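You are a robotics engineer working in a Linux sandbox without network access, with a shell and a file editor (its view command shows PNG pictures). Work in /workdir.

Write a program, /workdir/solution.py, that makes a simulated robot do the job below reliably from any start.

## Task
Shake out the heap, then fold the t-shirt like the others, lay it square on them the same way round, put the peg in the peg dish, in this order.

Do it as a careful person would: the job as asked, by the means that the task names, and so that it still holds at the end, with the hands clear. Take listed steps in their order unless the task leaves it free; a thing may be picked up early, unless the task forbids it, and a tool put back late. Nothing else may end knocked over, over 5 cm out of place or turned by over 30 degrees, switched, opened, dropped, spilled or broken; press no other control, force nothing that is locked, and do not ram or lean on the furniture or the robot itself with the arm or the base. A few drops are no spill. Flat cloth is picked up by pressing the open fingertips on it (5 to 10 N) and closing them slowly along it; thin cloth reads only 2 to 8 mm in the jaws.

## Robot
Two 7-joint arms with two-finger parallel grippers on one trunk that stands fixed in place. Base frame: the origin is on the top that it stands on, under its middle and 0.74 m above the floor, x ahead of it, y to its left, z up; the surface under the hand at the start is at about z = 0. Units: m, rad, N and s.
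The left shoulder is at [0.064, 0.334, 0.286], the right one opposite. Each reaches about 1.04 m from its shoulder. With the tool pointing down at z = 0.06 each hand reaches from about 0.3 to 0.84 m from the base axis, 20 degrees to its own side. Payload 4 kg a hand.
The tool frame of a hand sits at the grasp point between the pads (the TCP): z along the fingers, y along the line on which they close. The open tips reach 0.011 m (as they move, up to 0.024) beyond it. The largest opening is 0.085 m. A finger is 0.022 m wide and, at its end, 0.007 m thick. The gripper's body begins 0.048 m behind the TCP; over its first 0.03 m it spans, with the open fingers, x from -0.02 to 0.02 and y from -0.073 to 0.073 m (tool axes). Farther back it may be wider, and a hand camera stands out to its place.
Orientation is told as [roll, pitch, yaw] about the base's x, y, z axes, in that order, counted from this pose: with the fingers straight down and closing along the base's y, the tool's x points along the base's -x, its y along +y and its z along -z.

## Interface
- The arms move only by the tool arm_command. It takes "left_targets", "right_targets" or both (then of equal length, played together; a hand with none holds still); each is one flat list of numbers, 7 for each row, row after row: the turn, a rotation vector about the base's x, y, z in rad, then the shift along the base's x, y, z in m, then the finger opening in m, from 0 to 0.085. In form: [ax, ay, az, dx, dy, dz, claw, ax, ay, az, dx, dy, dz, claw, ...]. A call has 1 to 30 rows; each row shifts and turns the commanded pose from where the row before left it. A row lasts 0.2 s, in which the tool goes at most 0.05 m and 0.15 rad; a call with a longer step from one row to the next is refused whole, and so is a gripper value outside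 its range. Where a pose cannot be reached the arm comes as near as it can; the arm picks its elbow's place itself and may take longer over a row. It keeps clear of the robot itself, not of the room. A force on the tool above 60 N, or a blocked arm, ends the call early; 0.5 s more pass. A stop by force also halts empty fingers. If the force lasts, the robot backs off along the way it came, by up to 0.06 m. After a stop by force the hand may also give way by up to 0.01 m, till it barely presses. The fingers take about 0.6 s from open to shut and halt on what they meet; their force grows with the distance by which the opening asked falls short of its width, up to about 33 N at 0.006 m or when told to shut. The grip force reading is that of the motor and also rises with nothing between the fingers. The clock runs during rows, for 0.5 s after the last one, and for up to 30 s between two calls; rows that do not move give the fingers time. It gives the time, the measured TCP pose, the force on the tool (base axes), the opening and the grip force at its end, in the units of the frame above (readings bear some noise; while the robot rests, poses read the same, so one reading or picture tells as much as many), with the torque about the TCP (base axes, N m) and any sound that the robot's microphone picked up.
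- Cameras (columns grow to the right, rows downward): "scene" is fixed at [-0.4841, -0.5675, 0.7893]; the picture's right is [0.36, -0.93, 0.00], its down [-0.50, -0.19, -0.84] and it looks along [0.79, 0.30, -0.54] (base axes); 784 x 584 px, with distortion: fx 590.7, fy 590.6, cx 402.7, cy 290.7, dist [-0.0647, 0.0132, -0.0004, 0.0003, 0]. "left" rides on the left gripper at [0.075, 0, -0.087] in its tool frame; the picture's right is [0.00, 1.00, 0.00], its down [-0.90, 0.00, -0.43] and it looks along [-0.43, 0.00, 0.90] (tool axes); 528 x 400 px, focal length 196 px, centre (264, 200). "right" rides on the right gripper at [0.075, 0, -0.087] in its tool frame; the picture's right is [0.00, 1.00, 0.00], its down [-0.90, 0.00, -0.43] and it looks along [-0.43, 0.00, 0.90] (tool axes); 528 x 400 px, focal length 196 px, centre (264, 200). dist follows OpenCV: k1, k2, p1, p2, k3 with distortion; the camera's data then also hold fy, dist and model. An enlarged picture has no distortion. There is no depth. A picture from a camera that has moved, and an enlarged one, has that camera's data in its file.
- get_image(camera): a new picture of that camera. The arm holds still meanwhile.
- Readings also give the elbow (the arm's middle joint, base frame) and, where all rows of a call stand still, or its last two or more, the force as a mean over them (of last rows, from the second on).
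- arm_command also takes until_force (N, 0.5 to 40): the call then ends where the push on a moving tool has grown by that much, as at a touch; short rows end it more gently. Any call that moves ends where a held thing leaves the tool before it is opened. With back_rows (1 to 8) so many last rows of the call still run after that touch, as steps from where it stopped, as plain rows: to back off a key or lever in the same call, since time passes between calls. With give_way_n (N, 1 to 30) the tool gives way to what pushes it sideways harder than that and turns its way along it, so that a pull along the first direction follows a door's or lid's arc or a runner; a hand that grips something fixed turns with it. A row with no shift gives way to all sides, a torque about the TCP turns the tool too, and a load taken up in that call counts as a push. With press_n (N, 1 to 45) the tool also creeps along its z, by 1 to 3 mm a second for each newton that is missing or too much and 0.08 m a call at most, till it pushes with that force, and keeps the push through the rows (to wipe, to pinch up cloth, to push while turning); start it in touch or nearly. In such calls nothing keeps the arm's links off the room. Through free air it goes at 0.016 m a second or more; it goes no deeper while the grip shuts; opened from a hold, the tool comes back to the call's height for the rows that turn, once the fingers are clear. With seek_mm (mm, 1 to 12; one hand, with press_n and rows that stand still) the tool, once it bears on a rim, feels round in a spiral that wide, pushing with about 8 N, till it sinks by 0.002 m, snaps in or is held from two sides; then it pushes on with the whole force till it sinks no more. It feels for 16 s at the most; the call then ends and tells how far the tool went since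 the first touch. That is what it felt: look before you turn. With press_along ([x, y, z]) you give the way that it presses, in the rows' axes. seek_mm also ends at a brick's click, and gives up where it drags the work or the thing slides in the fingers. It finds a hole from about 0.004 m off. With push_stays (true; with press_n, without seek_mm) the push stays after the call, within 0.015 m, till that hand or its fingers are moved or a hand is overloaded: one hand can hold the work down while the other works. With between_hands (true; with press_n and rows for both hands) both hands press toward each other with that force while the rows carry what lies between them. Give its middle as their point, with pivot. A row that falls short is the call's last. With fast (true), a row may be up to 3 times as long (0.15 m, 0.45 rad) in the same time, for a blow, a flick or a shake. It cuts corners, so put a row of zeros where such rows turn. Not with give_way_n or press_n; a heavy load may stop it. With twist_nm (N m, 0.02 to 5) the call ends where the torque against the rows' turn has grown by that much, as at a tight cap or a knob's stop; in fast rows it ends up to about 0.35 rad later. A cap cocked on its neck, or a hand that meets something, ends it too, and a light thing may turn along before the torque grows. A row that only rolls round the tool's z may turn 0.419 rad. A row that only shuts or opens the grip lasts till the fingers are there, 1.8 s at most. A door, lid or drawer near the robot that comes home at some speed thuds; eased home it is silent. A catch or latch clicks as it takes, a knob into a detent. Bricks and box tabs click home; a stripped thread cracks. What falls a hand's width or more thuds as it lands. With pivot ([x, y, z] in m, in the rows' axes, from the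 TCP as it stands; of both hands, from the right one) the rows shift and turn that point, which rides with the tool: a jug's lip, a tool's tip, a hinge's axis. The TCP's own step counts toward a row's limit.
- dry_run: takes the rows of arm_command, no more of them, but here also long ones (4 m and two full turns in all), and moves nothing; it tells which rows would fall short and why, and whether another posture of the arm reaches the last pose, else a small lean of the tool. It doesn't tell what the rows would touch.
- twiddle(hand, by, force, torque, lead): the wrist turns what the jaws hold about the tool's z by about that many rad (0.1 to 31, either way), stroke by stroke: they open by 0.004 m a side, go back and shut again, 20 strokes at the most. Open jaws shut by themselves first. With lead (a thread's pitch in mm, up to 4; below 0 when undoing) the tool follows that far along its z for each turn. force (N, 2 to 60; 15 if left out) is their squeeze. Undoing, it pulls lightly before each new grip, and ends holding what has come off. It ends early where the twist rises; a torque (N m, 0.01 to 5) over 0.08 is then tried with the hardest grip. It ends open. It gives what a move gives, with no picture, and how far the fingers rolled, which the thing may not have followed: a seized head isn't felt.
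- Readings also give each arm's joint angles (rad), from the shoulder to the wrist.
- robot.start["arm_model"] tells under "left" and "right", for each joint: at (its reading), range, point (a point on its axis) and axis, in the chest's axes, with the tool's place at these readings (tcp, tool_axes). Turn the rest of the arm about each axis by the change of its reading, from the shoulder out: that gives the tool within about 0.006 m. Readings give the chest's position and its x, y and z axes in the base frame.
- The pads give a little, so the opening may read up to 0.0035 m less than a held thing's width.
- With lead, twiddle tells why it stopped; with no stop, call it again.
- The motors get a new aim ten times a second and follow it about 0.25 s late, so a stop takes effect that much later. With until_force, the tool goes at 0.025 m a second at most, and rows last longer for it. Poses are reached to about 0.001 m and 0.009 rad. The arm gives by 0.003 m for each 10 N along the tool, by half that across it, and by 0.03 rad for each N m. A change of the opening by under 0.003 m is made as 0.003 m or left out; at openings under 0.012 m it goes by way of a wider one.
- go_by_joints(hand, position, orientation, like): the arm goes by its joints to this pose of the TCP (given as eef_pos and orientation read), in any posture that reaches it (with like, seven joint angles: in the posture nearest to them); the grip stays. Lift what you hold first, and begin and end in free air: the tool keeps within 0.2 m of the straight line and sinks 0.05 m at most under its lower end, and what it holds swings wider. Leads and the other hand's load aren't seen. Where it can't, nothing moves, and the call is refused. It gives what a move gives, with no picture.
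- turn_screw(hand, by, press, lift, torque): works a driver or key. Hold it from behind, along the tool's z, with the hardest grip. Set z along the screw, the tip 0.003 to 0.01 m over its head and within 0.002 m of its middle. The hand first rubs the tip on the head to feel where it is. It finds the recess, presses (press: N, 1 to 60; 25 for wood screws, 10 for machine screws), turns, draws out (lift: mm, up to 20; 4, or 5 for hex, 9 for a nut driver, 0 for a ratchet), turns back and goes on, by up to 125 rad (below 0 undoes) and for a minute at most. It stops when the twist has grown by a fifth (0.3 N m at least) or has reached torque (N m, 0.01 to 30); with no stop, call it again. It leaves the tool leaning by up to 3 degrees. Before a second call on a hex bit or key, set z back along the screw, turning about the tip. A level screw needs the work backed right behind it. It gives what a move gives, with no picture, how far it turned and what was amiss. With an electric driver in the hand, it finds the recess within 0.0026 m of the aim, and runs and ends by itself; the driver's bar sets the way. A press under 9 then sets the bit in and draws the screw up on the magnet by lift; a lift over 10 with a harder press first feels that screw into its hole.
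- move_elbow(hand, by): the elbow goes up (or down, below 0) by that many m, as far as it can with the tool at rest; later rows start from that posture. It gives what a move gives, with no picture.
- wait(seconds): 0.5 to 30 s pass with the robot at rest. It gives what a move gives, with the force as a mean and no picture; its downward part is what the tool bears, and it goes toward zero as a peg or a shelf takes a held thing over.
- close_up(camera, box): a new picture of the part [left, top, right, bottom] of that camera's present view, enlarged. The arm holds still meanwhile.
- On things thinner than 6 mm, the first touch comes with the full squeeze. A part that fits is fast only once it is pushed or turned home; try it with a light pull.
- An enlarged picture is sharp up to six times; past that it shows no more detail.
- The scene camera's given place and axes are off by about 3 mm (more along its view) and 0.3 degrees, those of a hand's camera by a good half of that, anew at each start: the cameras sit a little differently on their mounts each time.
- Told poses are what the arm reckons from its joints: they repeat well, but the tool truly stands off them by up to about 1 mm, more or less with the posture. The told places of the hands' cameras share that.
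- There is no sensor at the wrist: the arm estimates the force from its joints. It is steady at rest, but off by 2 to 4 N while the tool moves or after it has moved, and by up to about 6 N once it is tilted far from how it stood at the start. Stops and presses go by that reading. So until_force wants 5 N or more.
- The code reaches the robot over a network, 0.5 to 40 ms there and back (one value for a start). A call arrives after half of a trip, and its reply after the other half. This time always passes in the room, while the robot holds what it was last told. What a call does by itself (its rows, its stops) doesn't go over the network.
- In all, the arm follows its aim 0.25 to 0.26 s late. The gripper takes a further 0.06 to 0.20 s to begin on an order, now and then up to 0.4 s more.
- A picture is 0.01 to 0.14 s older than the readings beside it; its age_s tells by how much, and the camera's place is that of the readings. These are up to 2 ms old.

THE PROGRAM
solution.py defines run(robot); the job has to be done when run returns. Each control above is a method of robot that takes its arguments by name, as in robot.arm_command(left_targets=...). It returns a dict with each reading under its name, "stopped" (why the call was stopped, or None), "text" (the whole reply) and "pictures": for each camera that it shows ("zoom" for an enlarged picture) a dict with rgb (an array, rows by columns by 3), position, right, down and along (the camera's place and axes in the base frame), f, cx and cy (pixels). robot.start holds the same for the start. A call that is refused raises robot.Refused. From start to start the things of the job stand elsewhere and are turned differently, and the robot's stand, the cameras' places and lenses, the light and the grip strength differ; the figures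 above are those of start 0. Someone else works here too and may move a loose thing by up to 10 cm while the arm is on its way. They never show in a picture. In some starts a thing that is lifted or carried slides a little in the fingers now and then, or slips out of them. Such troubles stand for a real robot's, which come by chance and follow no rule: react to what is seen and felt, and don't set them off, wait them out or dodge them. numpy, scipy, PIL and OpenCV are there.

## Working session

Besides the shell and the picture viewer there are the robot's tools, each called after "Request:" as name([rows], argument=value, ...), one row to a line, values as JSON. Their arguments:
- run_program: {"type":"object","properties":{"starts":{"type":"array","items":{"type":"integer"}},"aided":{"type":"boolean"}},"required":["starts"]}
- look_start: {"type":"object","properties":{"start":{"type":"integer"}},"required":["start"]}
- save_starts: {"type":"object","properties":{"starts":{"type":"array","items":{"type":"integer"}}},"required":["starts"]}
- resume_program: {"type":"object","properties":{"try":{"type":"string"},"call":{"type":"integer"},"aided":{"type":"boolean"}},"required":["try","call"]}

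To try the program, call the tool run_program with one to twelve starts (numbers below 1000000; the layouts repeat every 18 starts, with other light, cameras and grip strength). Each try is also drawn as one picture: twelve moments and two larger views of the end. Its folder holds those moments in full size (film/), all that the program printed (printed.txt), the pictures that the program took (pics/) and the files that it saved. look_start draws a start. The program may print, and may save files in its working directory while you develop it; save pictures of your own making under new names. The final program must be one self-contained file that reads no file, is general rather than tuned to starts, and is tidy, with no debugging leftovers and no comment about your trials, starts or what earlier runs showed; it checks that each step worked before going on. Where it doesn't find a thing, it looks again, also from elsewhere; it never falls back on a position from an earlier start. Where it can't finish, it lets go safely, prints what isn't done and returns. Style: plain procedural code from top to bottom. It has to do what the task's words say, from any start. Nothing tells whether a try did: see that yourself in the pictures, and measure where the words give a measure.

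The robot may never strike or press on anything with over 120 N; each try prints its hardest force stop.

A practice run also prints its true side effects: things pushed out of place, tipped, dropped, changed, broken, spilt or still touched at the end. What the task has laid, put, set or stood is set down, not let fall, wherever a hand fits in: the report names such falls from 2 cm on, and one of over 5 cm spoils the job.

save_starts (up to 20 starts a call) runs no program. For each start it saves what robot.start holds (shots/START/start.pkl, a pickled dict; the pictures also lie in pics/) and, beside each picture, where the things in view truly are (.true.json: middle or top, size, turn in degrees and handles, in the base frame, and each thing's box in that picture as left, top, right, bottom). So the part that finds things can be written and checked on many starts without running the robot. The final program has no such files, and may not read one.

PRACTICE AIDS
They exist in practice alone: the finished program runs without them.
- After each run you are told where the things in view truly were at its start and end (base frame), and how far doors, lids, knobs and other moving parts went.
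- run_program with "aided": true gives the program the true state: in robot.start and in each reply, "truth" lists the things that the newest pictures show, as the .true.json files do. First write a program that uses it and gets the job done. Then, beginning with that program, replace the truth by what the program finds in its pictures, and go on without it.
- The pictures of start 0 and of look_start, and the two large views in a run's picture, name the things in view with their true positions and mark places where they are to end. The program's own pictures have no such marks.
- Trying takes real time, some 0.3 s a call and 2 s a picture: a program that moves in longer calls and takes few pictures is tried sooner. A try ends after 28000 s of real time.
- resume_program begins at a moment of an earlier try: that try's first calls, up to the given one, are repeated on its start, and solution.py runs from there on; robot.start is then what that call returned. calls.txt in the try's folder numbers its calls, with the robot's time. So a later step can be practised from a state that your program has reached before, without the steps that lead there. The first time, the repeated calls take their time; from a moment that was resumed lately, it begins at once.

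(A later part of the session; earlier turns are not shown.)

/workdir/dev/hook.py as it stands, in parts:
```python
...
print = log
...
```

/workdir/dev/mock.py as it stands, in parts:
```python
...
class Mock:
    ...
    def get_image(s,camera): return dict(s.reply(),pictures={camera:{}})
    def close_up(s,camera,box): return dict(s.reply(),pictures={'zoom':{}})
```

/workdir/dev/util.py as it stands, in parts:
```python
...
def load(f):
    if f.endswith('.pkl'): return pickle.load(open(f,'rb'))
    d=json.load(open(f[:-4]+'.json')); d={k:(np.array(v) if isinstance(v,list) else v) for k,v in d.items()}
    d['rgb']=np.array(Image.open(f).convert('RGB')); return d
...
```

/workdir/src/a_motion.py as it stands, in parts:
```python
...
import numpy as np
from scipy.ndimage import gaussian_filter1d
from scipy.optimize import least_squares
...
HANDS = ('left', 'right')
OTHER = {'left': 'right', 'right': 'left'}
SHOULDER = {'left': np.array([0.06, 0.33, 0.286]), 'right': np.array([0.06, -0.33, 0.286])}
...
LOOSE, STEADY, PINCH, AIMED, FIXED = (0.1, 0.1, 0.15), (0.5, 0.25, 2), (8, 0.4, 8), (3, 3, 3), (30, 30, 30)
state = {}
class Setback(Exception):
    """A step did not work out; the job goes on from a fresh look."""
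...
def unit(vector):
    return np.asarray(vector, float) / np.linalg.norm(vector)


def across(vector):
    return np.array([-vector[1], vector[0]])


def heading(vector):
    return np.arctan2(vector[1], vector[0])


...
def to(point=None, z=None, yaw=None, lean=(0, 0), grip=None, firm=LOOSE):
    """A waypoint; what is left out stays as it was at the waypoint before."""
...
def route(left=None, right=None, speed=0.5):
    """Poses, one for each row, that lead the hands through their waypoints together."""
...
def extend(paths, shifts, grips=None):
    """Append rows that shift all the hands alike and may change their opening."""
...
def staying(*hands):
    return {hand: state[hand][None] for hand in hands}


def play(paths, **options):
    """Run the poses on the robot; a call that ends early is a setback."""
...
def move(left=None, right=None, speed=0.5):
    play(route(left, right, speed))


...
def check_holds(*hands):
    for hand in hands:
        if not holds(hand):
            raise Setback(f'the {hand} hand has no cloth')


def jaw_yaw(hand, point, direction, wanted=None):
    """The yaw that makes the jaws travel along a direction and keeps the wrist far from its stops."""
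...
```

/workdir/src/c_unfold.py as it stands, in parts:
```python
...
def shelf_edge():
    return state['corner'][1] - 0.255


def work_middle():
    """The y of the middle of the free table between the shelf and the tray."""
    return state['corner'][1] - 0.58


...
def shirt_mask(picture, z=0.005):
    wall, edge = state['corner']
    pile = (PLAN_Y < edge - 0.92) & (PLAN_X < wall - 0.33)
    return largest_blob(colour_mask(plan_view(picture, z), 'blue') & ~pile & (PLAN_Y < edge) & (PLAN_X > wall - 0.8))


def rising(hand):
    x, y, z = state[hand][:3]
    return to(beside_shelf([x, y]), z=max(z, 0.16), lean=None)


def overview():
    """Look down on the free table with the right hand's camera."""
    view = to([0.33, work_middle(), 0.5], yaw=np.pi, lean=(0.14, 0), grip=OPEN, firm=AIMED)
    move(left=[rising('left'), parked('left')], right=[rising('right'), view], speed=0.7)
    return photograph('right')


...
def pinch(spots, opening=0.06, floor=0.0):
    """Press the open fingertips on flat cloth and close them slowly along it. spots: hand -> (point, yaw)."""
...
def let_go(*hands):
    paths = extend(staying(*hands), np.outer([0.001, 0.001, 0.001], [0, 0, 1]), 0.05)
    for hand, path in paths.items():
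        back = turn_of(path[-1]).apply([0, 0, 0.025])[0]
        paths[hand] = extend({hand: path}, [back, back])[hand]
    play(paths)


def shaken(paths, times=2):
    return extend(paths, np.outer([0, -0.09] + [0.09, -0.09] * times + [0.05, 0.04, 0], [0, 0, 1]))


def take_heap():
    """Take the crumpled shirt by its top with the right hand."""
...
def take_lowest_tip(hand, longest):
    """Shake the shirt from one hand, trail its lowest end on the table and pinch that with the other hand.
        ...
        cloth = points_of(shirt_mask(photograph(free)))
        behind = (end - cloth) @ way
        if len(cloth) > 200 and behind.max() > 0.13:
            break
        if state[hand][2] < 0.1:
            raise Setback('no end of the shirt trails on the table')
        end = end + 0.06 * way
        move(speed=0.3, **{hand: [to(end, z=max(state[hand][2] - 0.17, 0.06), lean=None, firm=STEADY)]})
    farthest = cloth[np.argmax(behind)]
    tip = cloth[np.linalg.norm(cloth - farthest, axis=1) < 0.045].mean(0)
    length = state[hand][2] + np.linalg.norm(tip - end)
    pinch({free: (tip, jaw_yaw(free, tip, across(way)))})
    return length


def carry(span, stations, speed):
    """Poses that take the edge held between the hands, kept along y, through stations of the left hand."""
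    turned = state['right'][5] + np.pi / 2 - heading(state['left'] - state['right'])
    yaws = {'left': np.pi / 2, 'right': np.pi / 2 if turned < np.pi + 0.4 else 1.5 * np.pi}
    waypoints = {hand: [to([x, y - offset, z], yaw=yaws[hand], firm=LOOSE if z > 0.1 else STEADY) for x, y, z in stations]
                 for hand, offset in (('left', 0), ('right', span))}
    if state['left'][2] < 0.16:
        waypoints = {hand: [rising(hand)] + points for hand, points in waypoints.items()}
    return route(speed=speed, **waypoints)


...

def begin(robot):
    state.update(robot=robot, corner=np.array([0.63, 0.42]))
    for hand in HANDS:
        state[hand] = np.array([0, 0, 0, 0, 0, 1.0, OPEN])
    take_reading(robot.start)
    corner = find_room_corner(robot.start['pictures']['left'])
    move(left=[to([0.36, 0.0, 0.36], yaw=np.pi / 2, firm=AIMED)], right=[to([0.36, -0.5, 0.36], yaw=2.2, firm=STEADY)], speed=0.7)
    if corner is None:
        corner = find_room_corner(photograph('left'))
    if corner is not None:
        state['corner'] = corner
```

```bash
cd /workdir; cp -r src src_v1; cat > src/b_vision.py <<'E'
# ---------------------------------------------------------------- pictures
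# Plans are pictures redrawn as seen from straight above: columns run along x, rows along y.

CELL = 0.002
PLAN_ORIGIN = np.array([-0.25, -1.0])
PLAN_SIZE = (550, 800)
PLAN_X, PLAN_Y = np.meshgrid(*(PLAN_ORIGIN[k] + CELL * np.arange(PLAN_SIZE[k]) for k in (0, 1)))


def camera_matrix(picture):
    right, down, along = (np.array(picture[key]) for key in ('right', 'down', 'along'))
    return np.array([picture['f'] * right + (picture['cx'] - 0.5) * along,
                     picture['f'] * down + (picture['cy'] - 0.5) * along, along])


def project(picture, points):
    pixels = (np.asarray(points) - picture['position']) @ camera_matrix(picture).T
    return pixels[..., :2] / np.maximum(pixels[..., 2:], 1e-3)


def table_grey(picture):
    pixels = picture['rgb'][::6, ::6].reshape(-1, 3).astype(np.float32)
    greys = pixels[(pixels.min(1) > 50) & (np.ptp(pixels, axis=1) < 0.27 * pixels.max(1))]
    return np.median(greys, axis=0) if len(greys) > 100 else np.full(3, 130, np.float32)


def plan_view(picture, z):
    cells = np.array([[CELL, 0, 0], [0, CELL, 0], np.r_[PLAN_ORIGIN, z] - picture['position']]).T
    warp = camera_matrix(picture) @ cells
    rgb = cv2.GaussianBlur(picture['rgb'] * (130 / picture.get('grey', table_grey(picture))), (0, 0), 0.7)
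    rgb = cv2.warpPerspective(rgb, warp, PLAN_SIZE, flags=cv2.INTER_LINEAR | cv2.WARP_INVERSE_MAP)
    rgb[warp[2, 0] * np.arange(PLAN_SIZE[0]) + warp[2, 1] * np.arange(PLAN_SIZE[1])[:, None] + warp[2, 2] < 0.01] = 0
    return rgb


def photograph(hand):
    return state['robot'].get_image(camera=hand)['pictures'][hand]


def enlarge(hand, picture, points):
    """A sharper picture of the part of the view that holds the points of the table."""
    pixels = project(picture, np.c_[points, np.zeros(len(points))])
    size = np.array(picture['rgb'].shape[1::-1])
    half = size * np.clip(((np.ptp(pixels, axis=0) + 24) / size).max(), 0.18, 1) / 2
    middle = np.clip((pixels.min(0) + pixels.max(0)) / 2, half, size - half)
    box = np.r_[middle - half, middle + half].round().astype(int).tolist()
    return dict(state['robot'].close_up(camera=hand, box=box)['pictures']['zoom'], grey=table_grey(picture))


def colour_mask(rgb, colour):
    red, green, blue = cv2.split(rgb)
    total = red + green + blue + 30
    if colour == 'blue':
        return (blue - red > 0.1 * total) & (blue > green)
    if colour == 'green':
        return (green - red > 0.08 * total) & (green > blue)
    if colour == 'red':
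        return (red - green > 0.13 * total) & (green - blue < 0.08 * total)
    return (green - blue > 0.1 * total) & (red > green)


def largest_blob(mask):
    """The largest patch of a mask, with its holes filled."""
    mask = cv2.morphologyEx(mask.astype(np.uint8), cv2.MORPH_OPEN, np.ones((3, 3), np.uint8))
    outlines = cv2.findContours(mask, cv2.RETR_EXTERNAL, cv2.CHAIN_APPROX_NONE)[0]
    blob = np.zeros_like(mask)
    if outlines:
        cv2.drawContours(blob, [max(outlines, key=cv2.contourArea)], -1, 1, -1)
    return blob > 0


def points_of(mask):
    return np.c_[PLAN_X[mask], PLAN_Y[mask]]


def box_of(points):
    """Middle, long axis, length and width of the smallest rectangle round the points."""
    corners = cv2.boxPoints(cv2.minAreaRect((1000 * points).astype(np.float32))).astype(float) / 1000
    long, short = sorted((corners[1] - corners[0], corners[2] - corners[1]), key=np.linalg.norm, reverse=True)
    return corners.mean(0), unit(long), np.linalg.norm(long), np.linalg.norm(short)


def end_of(cloth, direction, radius=0.045):
    """The middle of the cloth that lies farthest in a direction."""
    return cloth[np.linalg.norm(cloth - cloth[np.argmax(cloth @ direction)], axis=1) < radius].mean(0)


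def outline_of(mask):
    """The border of a patch, anticlockwise, with a point every cell's width."""
    border = max(cv2.findContours(mask.astype(np.uint8), cv2.RETR_EXTERNAL, cv2.CHAIN_APPROX_NONE)[0], key=len)
    border = gaussian_filter1d(border[::-1, 0] * CELL + PLAN_ORIGIN, 1.5, axis=0, mode='wrap')
    run = np.r_[0, np.cumsum(np.linalg.norm(np.diff(border, axis=0), axis=1))]
    return np.stack([np.interp(np.arange(0, run[-1], CELL), run, column) for column in border.T], 1)


def corners_of(border, steps, least):
    """Where a border turns outward by more than an angle within so many steps, and by how much."""
    before, after = border - np.roll(border, steps, 0), np.roll(border, -steps, 0) - border
    turn = np.arctan2(before[:, 0] * after[:, 1] - before[:, 1] * after[:, 0], (before * after).sum(1))
    found = np.flatnonzero((turn > least) & (turn >= maximum_filter1d(turn, 2 * steps + 1, mode='wrap')))
    return list(zip(found, turn[found]))


def find_room_corner(picture):
    """Where the green mat of the next bench meets the back wall; the shelf and the side wall are reckoned from it."""
    mat = points_of(largest_blob(colour_mask(plan_view(picture, 0), 'green')))
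    if len(mat) < 500:
        return None
    edge = np.percentile(mat[:, 1], 0.5) - 0.005
    return np.array([mat[mat[:, 1] < edge + 0.025, 0].max(), edge])


# ---------------------------------------------------------------- reading the shirt
# Places on the shirt are [down, sideways] from the middle between the two tips of its collar.

SHIRT_LENGTH, BODY_HALF, SLEEVE_REACH = 0.676, 0.245, 0.345
FOLDED_HALF, FOLDED_LENGTH = 0.143, 0.36
INSET = 0.014


def on_table(collar, places):
    middle, down = collar
    return middle + np.asarray(places) @ np.array([down, across(down)])


def on_shirt(collar, points):
    middle, down = collar
    return (points - middle) @ np.array([down, across(down)]).T


def find_collar(border):
    """The shallow arc between two sharp tips: its middle and the way down the shirt, or None."""
    best, collar = 0.0055, None
    tips = corners_of(border, 6, 0.5)
    for first, first_turn in tips:
        for last, last_turn in tips:
            steps = (last - first) % len(border)
            width = np.linalg.norm(border[last] - border[first])
            if not (60 < steps < 100 and 0.125 < width < 0.16):
                continue
            guess = (border[first] + border[last]) / 2, across(unit(border[last] - border[first]))
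            down, sideways = on_shirt(guess, np.roll(border, -first, 0)[:steps + 1]).T
            misfit = np.sqrt(np.mean((down - 0.016 * (1 - (2 * sideways / width) ** 2)) ** 2))
            misfit += 0.008 * max(0.85 - min(first_turn, last_turn), 0)
            if misfit < best:
                best, collar = misfit, guess
    return collar


def neckline_depth(rgb, collar):
    """How much darker than its surroundings the seam of the front neckline is, on its clearer half."""
    blue, depths = rgb[..., 2], []
    for side in (-1, 1):
        angles = side * np.linspace(0.15, 1.2, 40)
        radii = np.arange(-0.012, 0.0125, 0.001)[:, None]
        places = np.dstack([(0.118 + radii) * np.cos(angles) - 0.01, (0.09 + radii) * np.sin(angles)])
        cells = ((on_table(collar, places) - PLAN_ORIGIN) / CELL).astype(np.float32)
        levels = np.log(cv2.remap(blue, cells[..., 0], cells[..., 1], cv2.INTER_LINEAR) + 1)
        depths.append(np.median(np.minimum(levels[:-10], levels[10:]) - levels[5:-5], axis=1).max())
    return max(depths)


def find_hem_corner(border, collar):
    """The corner of the hem on the side nearer the robot, as an index into the border, and that side; or None."""
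    side = -np.sign(across(collar[1])[0])
    best, found = 1, None
    for index, _ in corners_of(border, 12, 0.8):
        down, sideways = on_shirt(collar, border[index])
        longer = np.hypot(down, sideways) - np.hypot(SHIRT_LENGTH, BODY_HALF)
        askew = np.arctan2(side * sideways, down) - np.arctan2(BODY_HALF, SHIRT_LENGTH)
        misfit = np.hypot((longer + 0.015) / 0.06, askew / 0.2)
        if misfit < best:
            best, found = misfit, (index, int(side))
    return found


def square_hem(border, collar, index, side):
    """Where the fold line meets a hem that lies flat and single from its corner, or None."""
    walk = np.roll(border, -index, 0)
    hem, seam = (walk[::-1], walk) if side > 0 else (walk, walk[::-1])
    along_hem, along_seam = unit(hem[80] - hem[10]), unit(seam[120] - seam[10])
    crooked = np.abs((hem[10:80] - hem[10]) @ across(along_hem)).max()
    if crooked > 0.012 or abs(along_hem @ along_seam) > 0.22 or along_seam @ collar[1] > -0.97:
        return None
    inward = np.abs((hem[:80] - seam[25:120].mean(0)) @ across(along_seam))
    return hem[np.argmin(np.abs(inward - BODY_HALF + FOLDED_HALF))] + INSET * along_seam


def shoulder_spot(border, collar, side):
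    """Just inside the shoulder's edge, where the fold line meets it."""
    places = on_shirt(collar, border)
    near = places[(np.abs(side * places[:, 1] - FOLDED_HALF) < 0.012) & (places[:, 0] < 0.09)]
    return on_table(collar, [near[:, 0].min() + INSET + 0.004, side * FOLDED_HALF]) if len(near) else None


def find_loose_corner(border, cloth):
    """On a shirt drawn out by two far ends: the loose corner of the hem and the way from it along the hem, or None."""
    best, found = 0.6, None
    for side in (1, -1):
        end = end_of(cloth, [0.5, side])
        walk = np.roll(border, -np.argmin(np.linalg.norm(border - end - [0, 0.03 * side], axis=1)), axis=0)[::side]
        reach = np.linalg.norm(walk - end, axis=1)
        first = np.argmax(reach > 0.17)
        for k in range(first + 60, min(first + 220, len(walk) - 15)):
            way = unit(walk[first] - walk[k])
            crooked = np.abs((walk[first:k] - walk[k]) @ across(way)).max()
            turn = np.arccos(np.clip(unit(walk[k - 14] - walk[k]) @ unit(walk[k] - walk[k + 14]), -1, 1))
            score = turn - 25 * crooked - 6 * max(abs(reach[k] - 0.43) - 0.03, 0)
            if score > best and way[0] > 0.3 and way[1] * side > 0.25:
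                best, found = score, (walk[k], unit(walk[k - 50] - walk[k - 4]))
    return found


def folded_shape(border, collar):
    """For a shirt with both sides folded in: its axis as a collar, its length, and how far it is off a neat band."""
    down, sideways = on_shirt(collar, border).T
    length = np.percentile(down[np.abs(sideways) < 0.1], 90)
    edges = [(down > 0.08) & (down < length - 0.04) & (side * sideways > 0) for side in (1, -1)]
    if length < 0.25 or min(edge.sum() for edge in edges) < 40:
        return collar, length, 1
    slope, offset = np.mean([np.polyfit(down[edge], sideways[edge], 1) for edge in edges], 0)
    axis = on_table(collar, [0, offset]), unit(collar[1] + slope * across(collar[1]))
    down, sideways = on_shirt(axis, border).T
    flaw = max(np.abs(np.abs(sideways[edges[0] | edges[1]]) - FOLDED_HALF).max(), abs(offset), -down.min())
    return axis, np.median(down[(np.abs(sideways) < 0.11) & (down > 0.15)]), flaw


E
sed -i 's/from scipy.ndimage import gaussian_filter1d/from scipy.ndimage import gaussian_filter1d, maximum_filter1d/' src/a_motion.py
python - <<'E'
s=open('/workdir/src/c_unfold.py').read()
a=s.index('def carry'); b=s.index('def begin')
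s=s[:a]+'''def carry(span, stations, speed, raised=None):
    """Poses that take the edge held between the hands, kept along y, through stations of the left hand.

    A hand that holds beyond the fold line is raised by as much, so that the shirt hangs square."""
    turned = state['right'][5] + np.pi / 2 - heading(state['left'] - state['right'])
    yaws = {'left': np.pi / 2, 'right': np.pi / 2 if turned < np.pi + 0.4 else 1.5 * np.pi}
    waypoints = {}
    for hand, offset in (('left', 0), ('right', span)):
        extra = (BODY_HALF - FOLDED_HALF) * (hand == raised)
        waypoints[hand] = [to([x, y - offset, z + extra * (z > 0.035)], yaw=yaws[hand], firm=LOOSE if z > 0.1 else STEADY)
                           for x, y, z in stations]
        if state['left'][2] < 0.1:
            waypoints[hand].insert(0, rising(hand))
    return route(speed=speed, **waypoints)


def lay_out(span, depth, raised=None):
    """Shake the shirt stretched between the hands and draw it out over the table, away from the robot."""
    far = state['corner'][0] - 0.085
    near = max(far - depth - 0.02, 0.14)
    tucked = max(depth + near - far, 0)
    high = shelf_edge() - (0.02 if raised != 'left' and depth > 0.45 else 0.04)
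    low = max(work_middle() - 0.28 + span, high)
    hanging = [(0.26, high - 0.04, depth * 0.7 + 0.1), (near + tucked + 0.01, high, depth + 0.1)]
    play(shaken(carry(span, hanging, 0.45, raised), 1))
    check_holds(*HANDS)
    top = near + depth - tucked
    stations = [(near + tucked, high, depth + 0.01), (near, high, depth - tucked), (top - 0.2, high, 0.2),
                (far - 0.02, (low + 2 * high) / 3, 0.04), (far, low, 0.03)]
    play(carry(span, stations, 0.3, raised))
    check_holds(*HANDS)
    let_go(*HANDS)


def draw_out(hand, longest):
    """Change hands to the lowest tip till the grips lie far apart, then lay the shirt out between them."""
    for attempt in range(4):
        length = take_lowest_tip(hand, longest)
        if longest > 0.7 and length > 0.66:
            break
        let_go(hand)
        hand, longest = OTHER[hand], 0.78
    lay_out(min(length - 0.04, 0.69), 0.37)


def pinch_pair(first, second, opening=0.06):
    """Pinch two spots, the jaws travelling across the line between them; returns the hand at the first."""
    hands = HANDS if first[1] > second[1] else HANDS[::-1]
    pinch({hand: (spot, jaw_yaw(hand, spot, across(first - second))) for hand, spot in zip(hands, (first, second))},
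          opening)
    return hands[0]


def lay_open(spot, other, span, beyond):
    """Lift the shirt by two spots of one side and lay it out again, which turns it over."""
    hand = pinch_pair(spot, other)
    lay_out(span, FOLDED_HALF + SLEEVE_REACH, hand if beyond else None)


'''+s[b:]
s=s.replace("""    farthest = cloth[np.argmax(behind)]
    tip = cloth[np.linalg.norm(cloth - farthest, axis=1) < 0.045].mean(0)
""","    tip = end_of(cloth, -way)\n")
open('/workdir/src/c_unfold.py','w').write(s)
E
cat > src/d_fold.py <<'E'
# ---------------------------------------------------------------- folding

def lay_down_fold(outward):
    """Open the jaws a little and sweep the pinched tufts flat before leaving them."""
    shifts = [[0.002 * outward, 0, 0.001], [0.004 * outward, 0, 0], [0.004 * outward, 0, 0.002],
              [0.015 * outward, 0, 0.004], [0.015 * outward, 0, 0.012], [0, 0, 0.03]]
    play(extend(staying(*HANDS), shifts, 0.03))


def fold_sides(shoulder, hem):
    """Hang the shirt from one fold line and lay it down in a zigzag, so that both sides go under it."""
    pinch_pair(shoulder, hem, 0.05)
    span = np.linalg.norm(shoulder - hem)
    width, depth = 2 * FOLDED_HALF, FOLDED_HALF + SLEEVE_REACH
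    far, y = state['corner'][0] - 0.08, shelf_edge() - 0.03
    start = far - (depth - width)
    play(shaken(carry(span, [(start - 0.08, y - 0.02, 0.35), (start - 0.04, y - 0.01, depth + 0.08)], 0.35), 0))
    check_holds(*HANDS)
    stations = [(start - 0.03, y - 0.01, depth + 0.03), (far - 0.02, y, width + 0.02), (far - 0.02, y, width - 0.02),
                (far - width + 0.07, y + 0.01, 0.07), (far - width + 0.005, y + 0.02, 0.032)]
    play(carry(span, stations, 0.25))
    check_holds(*HANDS)
    lay_down_fold(-1)


def fold_in_half(axis):
    """Lift the band by the line of its last fold and lay it back with the collar on top, pointing away."""
    turn = -heading(-axis[1])
    spots = {hand: on_table(axis, [FOLDED_LENGTH, side * (FOLDED_HALF - INSET)]) for hand, side in zip(HANDS, (-1, 1))}
    yaws = {'left': np.pi / 2 - turn, 'right': np.pi / 2 - turn + np.pi * (turn > 0)}
    pinch({hand: (spots[hand], yaws[hand]) for hand in HANDS}, 0.05)
    far, y = state['corner'][0] - 0.11, work_middle() + 0.03
    middle = (spots['left'] + spots['right']) / 2
    waypoints = {hand: [] for hand in HANDS}
    for share, z in ((0, 0.2), (0, FOLDED_LENGTH + 0.05), (0.33, 0.42), (0.67, 0.42), (1, 0.42)):
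        spin = Rotation.from_rotvec([0, 0, share * turn]).as_matrix()[:2, :2]
        for hand in HANDS:
            point = middle + share * ([far, y] - middle) + spin @ (spots[hand] - middle)
            waypoints[hand].append(to(point, z=z, yaw=yaws[hand] + share * turn, firm=(0.6, 0.2, 3)))
    play(extend(route(speed=0.3, **waypoints), np.zeros((2, 3))))
    check_holds(*HANDS)
    half = FOLDED_HALF - INSET
    stations = [(far, FOLDED_LENGTH + 0.02), (far - FOLDED_LENGTH + 0.06, 0.07), (far - FOLDED_LENGTH - 0.02, 0.034)]
    move(speed=0.25, **{hand: [to([x, y + side * half, z], firm=(1, 0.3, 3)) for x, z in stations]
                        for hand, side in zip(HANDS, (1, -1))})
    check_holds(*HANDS)
    lay_down_fold(-1)


E
cat > src/f_job.py <<'E'
def look():
    """The plan of the free table and the shirt's patch in it."""
    picture = overview()
    cloth = points_of(shirt_mask(picture))
    if len(cloth) < 1000:
        raise Setback('the shirt is not in sight')
    picture = enlarge('right', picture, cloth)
    return plan_view(picture, 0.005), shirt_mask(picture)


def advance():
    """Look at the shirt and do the next thing that it needs; returns its axis once it is folded."""
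    rgb, mask = look()
    border, cloth = outline_of(mask), points_of(mask)
    area = len(cloth) * CELL ** 2
    collar = find_collar(border)
    log('SEE area', round(area, 3), 'collar', collar)
    if collar:
        front = colour_mask(rgb, 'yellow')[mask].sum() > 100 or neckline_depth(rgb, collar) > 0.02
        axis, length, flaw = folded_shape(border, collar)
        log('SEE logo', colour_mask(rgb, 'yellow')[mask].sum(), 'neck', neckline_depth(rgb, collar), 'shape', axis, length, flaw)
        if front and flaw < 0.04 and abs(length - FOLDED_LENGTH) < 0.05:
            return axis
        if front and flaw < 0.04 and abs(length - SHIRT_LENGTH) < 0.035:
            return fold_in_half(axis)
        corner = find_hem_corner(border, collar)
        shoulder = corner and shoulder_spot(border, collar, corner[1])
        log('SEE corner', corner, corner and on_shirt(collar, border[corner[0]]), 'shoulder', shoulder)
        if shoulder is not None:
            hem = square_hem(border, collar, *corner)
            log('SEE hem', hem)
            if hem is None:
                tip = end_of(cloth[np.linalg.norm(cloth - border[corner[0]], axis=1) < 0.06], collar[1])
                return lay_open(tip, shoulder, SHIRT_LENGTH - 0.09, True)
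            if front:
                return fold_sides(shoulder, hem)
            return lay_open(hem, shoulder, np.linalg.norm(hem - shoulder), False)
    loose = find_loose_corner(border, cloth)
    log('SEE loose', loose)
    if loose and area > 0.16:
        corner, way = loose
        shoulder = end_of(cloth, [0.5, -np.sign(way[1])])
        hem = corner + (BODY_HALF - FOLDED_HALF) * way - INSET * np.sign(way[1]) * across(way)
        return lay_open(shoulder, hem, np.clip(np.linalg.norm(shoulder - hem) - 0.01, 0.5, 0.6), True)
    if area < 0.06:
        take_heap()
        return draw_out('right', 0.58)
    tip = end_of(cloth, unit((loose[0] if loose else border[np.argmin(border[:, 0])]) - cloth.mean(0)))
    pinch({'right': (tip, jaw_yaw('right', tip, across(tip - SHOULDER['right'][:2])))})
    return draw_out('right', 0.78)


E
cat > dev/t4.py <<'E'
import sys; sys.path.insert(0,'/workdir/dev'); from util import *
exec(''.join(open('/workdir/src/'+f).read() for f in ('a_motion.py','b_vision.py','c_unfold.py','d_fold.py','f_job.py')))
np.set_printoptions(precision=3,suppress=True,linewidth=200)
def log(*a): print('    ',*a)
for name in 'fold_in_half lay_open fold_sides take_heap draw_out pinch'.split():
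    globals()[name]=(lambda name: lambda *a: print('  ->',name,*a))(name)
for f in sys.argv[1:]:
    p=load(f); state['corner']=p['corner']; print(f)
    look=lambda: (plan_view(p,0.005),shirt_mask(p))
    r=advance()
    if r: print('  -> folded',r)
E
python dev/t4.py $(for s in 0 1 9 4; do ls runs/008_start$s/p*overview* | tail -1; done) runs/009*/p*z.pkl
```

```text
runs/008_start0/p020_overview_right.pkl
     SEE area 0.186 collar (array([0.438, 0.197]), array([ 0.54 , -0.842]))
     SEE logo 0 neck -0.002904892 shape (array([0.385, 0.164]), array([ 0.383, -0.924])) 0.5763556478140064 0.1162356204696898
     SEE corner (np.int64(1), -1) [ 0.683 -0.201] shoulder [0.346 0.075]
     SEE hem None
  -> lay_open [ 0.623 -0.466] [0.346 0.075] 0.5860000000000001 True
runs/008_start1/p026_overview_right.pkl
     SEE area 0.181 collar None
     SEE loose (array([ 0.292, -0.205]), array([ 0.908, -0.42 ]))
  -> lay_open [0.633 0.317] [ 0.391 -0.235] 0.5922756744262484 True
runs/008_start9/p020_overview_right.pkl
     SEE area 0.102 collar None
     SEE loose (array([ 0.314, -0.068]), array([ 0.659, -0.752]))
  -> pinch {'right': (array([ 0.339, -0.067]), np.float64(3.89801353029055))}
  -> draw_out right 0.78
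runs/008_start4/p020_overview_right.pkl
     SEE area 0.195 collar None
     SEE loose (array([ 0.255, -0.221]), array([ 0.803, -0.596]))
  -> lay_open [0.627 0.254] [ 0.346 -0.271] 0.585108467801767 True
runs/009_start10/p021_look_rightz.pkl
     SEE area 0.193 collar (array([ 0.313, -0.388]), array([0.665, 0.747]))
     SEE logo 466 neck 0.068794966 shape (array([ 0.316, -0.391]), array([0.443, 0.897])) 0.5898264576089057 0.1286062857205653
     SEE corner (np.int64(407), 1) [0.666 0.243] shoulder [ 0.238 -0.257]
     SEE hem None
  -> lay_open [0.558 0.252] [ 0.238 -0.257] 0.5860000000000001 True
runs/009_start10/p029_look_rightz.pkl
     SEE area 0.221 collar None
     SEE loose None
  -> pinch {'right': (array([0.177, 0.115]), np.float64(4.454864337088792))}
  -> draw_out right 0.78
runs/009_start12/p021_look_rightz.pkl
     SEE area 0.199 collar (array([ 0.24 , -0.368]), array([0.729, 0.684]))
     SEE logo 456 neck 0.07026386 shape (array([ 0.271, -0.402]), array([0.499, 0.867])) 0.6026621702379681 0.1570612892838987
     SEE corner (np.int64(405), 1) [0.677 0.23 ] shoulder [ 0.183 -0.225]
     SEE hem None
  -> lay_open [0.563 0.242] [ 0.183 -0.225] 0.5860000000000001 True
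runs/009_start12/p029_look_rightz.pkl
     SEE area 0.104 collar (array([ 0.449, -0.155]), array([0.962, 0.271]))
     SEE logo 0 neck 0.06004572 shape (array([ 0.449, -0.155]), array([0.962, 0.271])) 0.1966566148709717 1
     SEE corner None None shoulder None
     SEE loose None
  -> pinch {'right': (array([0.422, 0.193]), np.float64(4.106917368431167))}
  -> draw_out right 0.78
runs/009_start3/p021_look_rightz.pkl
     SEE area 0.204 collar (array([ 0.338, -0.38 ]), array([0.735, 0.678]))
     SEE logo 470 neck 0.06686759 shape (array([ 0.363, -0.406]), array([0.507, 0.862])) 0.5878978205486184 0.15562748177241134
     SEE corner (np.int64(401), 1) [0.666 0.271] shoulder [ 0.284 -0.235]
     SEE hem None
  -> lay_open [0.643 0.245] [ 0.284 -0.235] 0.5860000000000001 True
runs/009_start3/p029_look_rightz.pkl
     SEE area 0.125 collar (array([ 0.477, -0.174]), array([0.955, 0.296]))
     SEE logo 485 neck 0.089429855 shape (array([ 0.499, -0.242]), array([0.532, 0.847])) 0.3618557148238021 0.12310265528275585
     SEE corner None None shoulder None
     SEE loose None
  -> pinch {'right': (array([0.387, 0.174]), np.float64(4.136482014570674))}
  -> draw_out right 0.78
runs/009_start6/p021_look_rightz.pkl
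     SEE area 0.222 collar None
     SEE loose None
  -> pinch {'right': (array([ 0.271, -0.156]), np.float64(3.829427745319433))}
  -> draw_out right 0.78
runs/009_start6/p027_look_rightz.pkl
     SEE area 0.221 collar None
     SEE loose None
  -> pinch {'right': (array([ 0.274, -0.172]), np.float64(3.7784402523232252))}
  -> draw_out right 0.78
```

```bash
cd /workdir; ls; ls src dev runs; wc -l src/*.py; cat mk.sh; cat src/a_motion.py
```

```text
dev
mk.sh
pics
runs
shots
solution.py
src
src_v1
start0
v
dev:
base.py
e1.py
e2.py
e3.py
e4.py
e5.py
hook.py
kin.py
lg.sh
m1.py
main1.py
mm.sh
mock.py
show.py
t1.py
t2.py
t3.py
t4.py
util.py

runs:
002_start6
003_start6
004_start0
004_start1
004_start12
004_start6
005_start1
005_start19
005_start24
005_start37
005_start42
005_start6
006_start12
006_start30
006_start6
007_start6
008_start0
008_start1
008_start4
008_start9
009_start10
009_start12
009_start3
009_start6

src:
a_motion.py
b_vision.py
c_unfold.py
d_fold.py
f_job.py
  268 src/a_motion.py
  227 src/b_vision.py
  200 src/c_unfold.py
   49 src/d_fold.py
   52 src/f_job.py
  796 total
#!/bin/bash
cat "$@" > /workdir/solution.py
import cv2
import numpy as np
from scipy.ndimage import gaussian_filter1d, maximum_filter1d
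from scipy.optimize import least_squares
from scipy.spatial.transform import Rotation

HANDS = ('left', 'right')
OTHER = {'left': 'right', 'right': 'left'}
SHOULDER = {'left': np.array([0.06, 0.33, 0.286]), 'right': np.array([0.06, -0.33, 0.286])}
LINKS = (0, 0, 0.4208, 0, 0.3143, 0, 0.3095)
JOINT_LIMITS = np.array([3.05, 2.2, 3.05, 2.53, 3.05, 2.04, 3.05])
ELBOW_TURN = {'left': 0.3, 'right': 0.0}
ARM_RADII = np.array([0.05] * 4 + [0.045] * 7 + [0.03, 0.02, 0.02, 0.012])
POSTS = np.concatenate([np.linspace([0, 0, 0.03], [-0.19, 0, 0.95], 10)]
                       + [np.linspace(top * [1, 1, 0.1], top, 4) for top in SHOULDER.values()])
OPEN = 0.085

# How firmly a waypoint keeps its lean along and across the jaws' travel, and its yaw.
LOOSE, STEADY, PINCH, AIMED, FIXED = (0.1, 0.1, 0.15), (0.5, 0.25, 2), (8, 0.4, 8), (3, 3, 3), (30, 30, 30)

state = {}


class Setback(Exception):
    """A step did not work out; the job goes on from a fresh look."""


# ---------------------------------------------------------------- arms
# A pose is [x, y, z, lean x, lean y, yaw, opening]: the hand is yawed, then its tip is leaned toward (lean x, lean y).

def unit(vector):
    return np.asarray(vector, float) / np.linalg.norm(vector)


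def across(vector):
    return np.array([-vector[1], vector[0]])


def heading(vector):
    return np.arctan2(vector[1], vector[0])


def turn_of(poses):
    poses = np.reshape(poses, (-1, 7))
    lean = np.c_[poses[:, 4], -poses[:, 3], 0 * poses[:, 3]]
    return Rotation.from_rotvec(lean) * Rotation.from_rotvec(poses[:, 5:6] * [0, 0, 1])


def take_reading(reply):
    state['reply'] = reply
    for hand in HANDS:
        turn = Rotation.from_euler('xyz', reply[hand + '_orientation'])
        tip = turn.apply([0, 0, -1])
        lean = tip[:2] / np.sinc(np.arccos(np.clip(-tip[2], -1, 1)) / np.pi)
        yaw = (Rotation.from_rotvec([lean[1], -lean[0], 0]).inv() * turn).as_rotvec()[2]
        yaw += 2 * np.pi * np.round((state[hand][5] - yaw) / (2 * np.pi))
        state[hand] = np.r_[reply[hand + '_eef_pos'], lean, yaw, state[hand][6]]


def arm_frames(hand, joints):
    """Joint points, joint axes, tool point and tool axes for a batch of joint angles."""
    side = 1 if hand == 'left' else -1
    x, y, z = np.eye(3)[:, None] + np.zeros((len(joints), 3))
    point = SHOULDER[hand] + 0 * x
    signs = np.array([-side, 1, side, 1, side, 1, side])
    cos, sin = np.cos(joints * signs).T[..., None], np.sin(joints * signs).T[..., None]
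    points, axes = [], []
    for i in range(7):
        points.append(point)
        if i % 2:
            axes.append(y)
            x, z = cos[i] * x - sin[i] * z, cos[i] * z + sin[i] * x
        else:
            axes.append(signs[i] * z)
            x, y = cos[i] * x + sin[i] * y, cos[i] * y - sin[i] * x
            point = point + LINKS[i] * z
    return np.stack(points, 1), np.stack(axes, 1), point, np.stack([-x, -y, z], 2)


def arm_spheres(hand, joints, opening):
    points, _, tcp, tool = arm_frames(hand, joints)
    shoulder, elbow, wrist = points[:, 1], points[:, 3], points[:, 5]
    spheres = [shoulder + (elbow - shoulder) * k for k in (0.3, 0.55, 0.78, 1)]
    spheres += [elbow + (wrist - elbow) * k for k in (0.25, 0.5, 0.75, 1)]
    spheres += [tcp + tool @ np.array(k) for k in ([0, 0, -0.24], [0, 0, -0.17], [0, 0, -0.1], [0.08, 0, -0.1])]
    spheres += [tcp - 0.055 * tool[..., 2] + k * (0.025 + 0.35 * opening[:, None]) * tool[..., 1] for k in (-1, 1)]
    return np.stack(spheres + [tcp], 1)


def follow(hand, paths):
    """Joint angles with which the arm follows each of a batch of pose paths, moving its joints least."""
    goals = turn_of(paths).as_matrix().reshape(paths.shape[:2] + (3, 3)) * [-1, 1, -1]
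    joints = np.tile(state['reply'][hand + '_joint angles'], (len(paths), 1))
    offset = arm_frames(hand, joints[:1])[2] - state[hand][:3]
    course = []
    for k in list(range(paths.shape[1])) + [-1]:
        points, axes, tcp, tool = arm_frames(hand, joints)
        spin = goals[:, k] @ tool.transpose(0, 2, 1)
        spin = spin[:, [2, 0, 1], [1, 2, 0]] - spin[:, [1, 2, 0], [2, 0, 1]]
        error = np.concatenate([paths[:, k, :3] + offset - tcp, 0.15 * spin], 1)
        jacobian = np.concatenate([np.cross(axes, tcp[:, None] - points), 0.3 * axes], 2)
        normal = jacobian.transpose(0, 2, 1) @ jacobian + 3e-4 * np.eye(6)
        joints = joints + (jacobian @ np.linalg.solve(normal, error[..., None]))[..., 0]
        course.append(joints)
    return np.stack(course[:-2] + course[-1:], 1)


def room_clearance(spheres):
    """Gap between each sphere of an arm and the shelf, the neighbouring bench, the walls and the table."""
    wall, edge = state['corner']
    gaps = [wall + np.interp(spheres[..., 2], [0.05, 0.4], [0.012, -0.02]) - spheres[..., 0],
            spheres[..., 1] - edge + 1.36, spheres[..., 2] + 0.03]
    for low, high in (([wall - 0.365, edge - 0.255, 0.36], [2, 2, 0.38]), ([wall - 0.35, edge - 0.24, 0.38], [2, 2, 0.47]),
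                      ([wall - 0.15, edge - 0.24, 0.27], [2, 2, 0.36]), ([wall - 0.5, edge + 0.02, 0], [2, 2, 0.2])):
        outside = np.maximum(low - spheres, spheres - high)
        gaps.append(np.linalg.norm(np.maximum(outside, 0), axis=-1) + np.minimum(outside.max(-1), 0))
    return np.min(gaps, 0) - ARM_RADII


def nearest(spheres, others):
    squares = np.square(others).sum(-1)[:, None] - 2 * spheres @ others.transpose(0, 2, 1)
    return np.sqrt(squares.min(-1) + np.square(spheres).sum(-1) + 1e-9)


def strain(hand, paths, others):
    """Residuals that grow where paths come near limits, singular postures, the room or the other arm."""
    joints = follow(hand, paths)
    count, steps = joints.shape[:2]
    spheres = arm_spheres(hand, joints.reshape(-1, 7), paths[..., 6].ravel()).reshape(count, steps, -1, 3)
    wrist = paths[..., :3] + 0.3095 * turn_of(paths).apply([0, 0, 1]).reshape(count, steps, 3) - SHOULDER[hand]
    span = np.linalg.norm(wrist, axis=-1)
    arm_gap = nearest(spheres, others) - ARM_RADII
    post_gap = (nearest(spheres, POSTS[None]) - ARM_RADII)[..., 2:]
    excess = [40 * (span - 0.715), 40 * (0.27 - span), 4 * (np.abs(joints) - JOINT_LIMITS + 0.15),
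              1.0 * (0.45 - joints[..., 5]), 3 * (0.18 - np.linalg.norm(wrist[..., :2], axis=-1)),
              2 * (np.linalg.norm(paths[..., 3:5], axis=-1) - 1.6), 30 * (0.035 - room_clearance(spheres)),
              30 * (0.09 - arm_gap), 30 * (0.08 - post_gap)]
    motion = np.diff(joints, axis=1, prepend=np.tile(state['reply'][hand + '_joint angles'], (count, 1, 1)))
    twist = joints[:, -1, 2]
    posture = [0.6 * ((twist + np.pi / 2) % np.pi - np.pi / 2 - ELBOW_TURN[hand]), 0.3 * np.maximum(np.abs(twist) - 1, 0)]
    parts = [np.maximum(part, 0) for part in excess] + [0.8 * motion] + posture
    return np.concatenate([part.reshape(count, -1) for part in parts], 1), spheres


def plan(hand, knots, firmness, samples, others):
    """Choose lean and yaw at the knots, as near the wanted ones as the arm and the room allow."""
    places = np.concatenate([k + np.arange(1, n + 1) / n for k, n in enumerate(samples)])
    blend = np.maximum(1 - np.abs(places[:, None] - np.arange(len(knots))), 0)
    cos, sin = np.cos(knots[1:, 5]), np.sin(knots[1:, 5])

    def changed(changes):
        trial = np.tile(knots, (len(changes), 1, 1))
        trial[:, 1:, 3:6] += changes.reshape(len(changes), -1, 3)
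        return trial

    def residuals(changes):
        x, y, yaw = changes.reshape(len(changes), -1, 3).transpose(2, 0, 1)
        wanted = np.stack([cos * y - sin * x, cos * x + sin * y, yaw], -1) * firmness
        return np.c_[strain(hand, blend @ changed(changes), others)[0], wanted.reshape(len(changes), -1)]

    def slopes(change):
        values = residuals(change + np.r_[np.zeros((1, len(change))), 0.01 * np.eye(len(change))])
        return (values[1:] - values[0]).T / 0.01

    share = np.where(firmness[:, 1] < 1, np.clip(0.35 + 1.3 * (knots[1:, 2] - 0.3), 0.35, 1), 0)
    leans = [(0, 0, 0)] + [(r * np.cos(a), r * np.sin(a), 0) for r in (0.7, 1.3) for a in np.arange(10) * np.pi / 5]
    guesses = np.array([np.outer(share, lean).ravel() for lean in leans])
    guess = guesses[np.argmin(np.square(residuals(guesses)).sum(1))]
    best = least_squares(lambda change: residuals(change[None])[0], guess, slopes, max_nfev=14, ftol=0.01).x
    knots = changed(best[None])[0]
    return knots, strain(hand, (blend @ knots)[None], others)[1][0]


def to(point=None, z=None, yaw=None, lean=(0, 0), grip=None, firm=LOOSE):
    """A waypoint; what is left out stays as it was at the waypoint before."""
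    pose = np.full(7, np.nan)
    if point is not None:
        pose[:len(point)] = point
    for index, value in ((2, z), (slice(3, 5), lean), (5, yaw), (6, grip)):
        if value is not None:
            pose[index] = value
    return pose, firm


def route(left=None, right=None, speed=0.5):
    """Poses, one for each row, that lead the hands through their waypoints together."""
    wishes = {hand: points for hand, points in (('right', right), ('left', left)) if points}
    knots = {}
    for hand, points in wishes.items():
        knots[hand] = [state[hand]]
        for pose, _ in points:
            knots[hand].append(np.where(np.isnan(pose), knots[hand][-1], pose))
        knots[hand] = np.array(knots[hand])

    def longest(columns):
        return np.max([np.linalg.norm(np.diff(k[:, columns], axis=0), axis=1) for k in knots.values()], 0)

    samples = np.ceil(np.maximum(longest(slice(0, 3)) / 0.06, longest(slice(5, 6)) / 0.3) + 1.01).astype(int)
    bodies = {hand: arm_spheres(hand, np.array([state['reply'][hand + '_joint angles']]), state[hand][6:])
              for hand in HANDS}
    if len(wishes) == 2:
        bodies['left'] = bodies['left'] * 0 + SHOULDER['left']
    for hand, points in wishes.items():
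        firmness = np.array([firm for _, firm in points], float)
        knots[hand], bodies[hand] = plan(hand, knots[hand], firmness, samples, bodies[OTHER[hand]])
        if room_clearance(bodies[hand]).min() < min(0.003, room_clearance(bodies[hand][0]).min() - 0.003):
            raise Setback(f'the {hand} arm has no clear way')
    counts = np.maximum(longest(slice(0, 3)) / (0.2 * np.array(speed)), longest(slice(3, 6)) / 0.3)
    counts = np.maximum(np.ceil(counts - 0.05), 1).astype(int)
    return {hand: np.concatenate([np.linspace(k[i], k[i + 1], n + 1)[1:] for i, n in enumerate(counts)])
            for hand, k in knots.items()}


def extend(paths, shifts, grips=None):
    """Append rows that shift all the hands alike and may change their opening."""
    longer = {}
    for hand, path in paths.items():
        rows = np.tile(path[-1], (len(shifts), 1))
        rows[:, :3] += np.cumsum(shifts, axis=0)
        if grips is not None:
            rows[:, 6] = grips
        longer[hand] = np.r_[path, rows]
    return longer


def staying(*hands):
    return {hand: state[hand][None] for hand in hands}


def play(paths, **options):
    """Run the poses on the robot; a call that ends early is a setback."""
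    length = len(next(iter(paths.values())))
    for first in range(0, length, 30):
        for hand, path in paths.items():
            poses = np.r_[[path[first - 1] if first else state[hand]], path[first:first + 30]]
            turns = (turn_of(poses[1:]) * turn_of(poses[:-1]).inv()).as_rotvec()
            options[hand + '_targets'] = np.c_[turns, np.diff(poses[:, :3], axis=0), poses[1:, 6]].ravel().tolist()
            state[hand] = poses[-1]
        goals = {hand: state[hand][:3] for hand in paths}
        take_reading(state['robot'].arm_command(fast='press_n' not in options, **options))
        if state['reply']['stopped']:
            raise Setback(state['reply']['stopped'])
        if any(np.linalg.norm(state[hand][:3] - goal) > 0.025 for hand, goal in goals.items()):
            raise Setback('a hand fell short')


def move(left=None, right=None, speed=0.5):
    play(route(left, right, speed))


def holds(hand):
    return state[hand][6] == 0 and state['reply'][hand + '_grip_width'] > 0.0007


def check_holds(*hands):
    for hand in hands:
        if not holds(hand):
            raise Setback(f'the {hand} hand has no cloth')


def jaw_yaw(hand, point, direction, wanted=None):
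    """The yaw that makes the jaws travel along a direction and keeps the wrist far from its stops."""
    if wanted is None:
        wanted = heading(np.asarray(point)[:2] - SHOULDER[hand][:2]) + np.pi - 0.5 * (hand == 'left')
    yaw = heading(direction) + np.pi / 2
    return yaw + np.pi * np.round((wanted - yaw) / np.pi)
```

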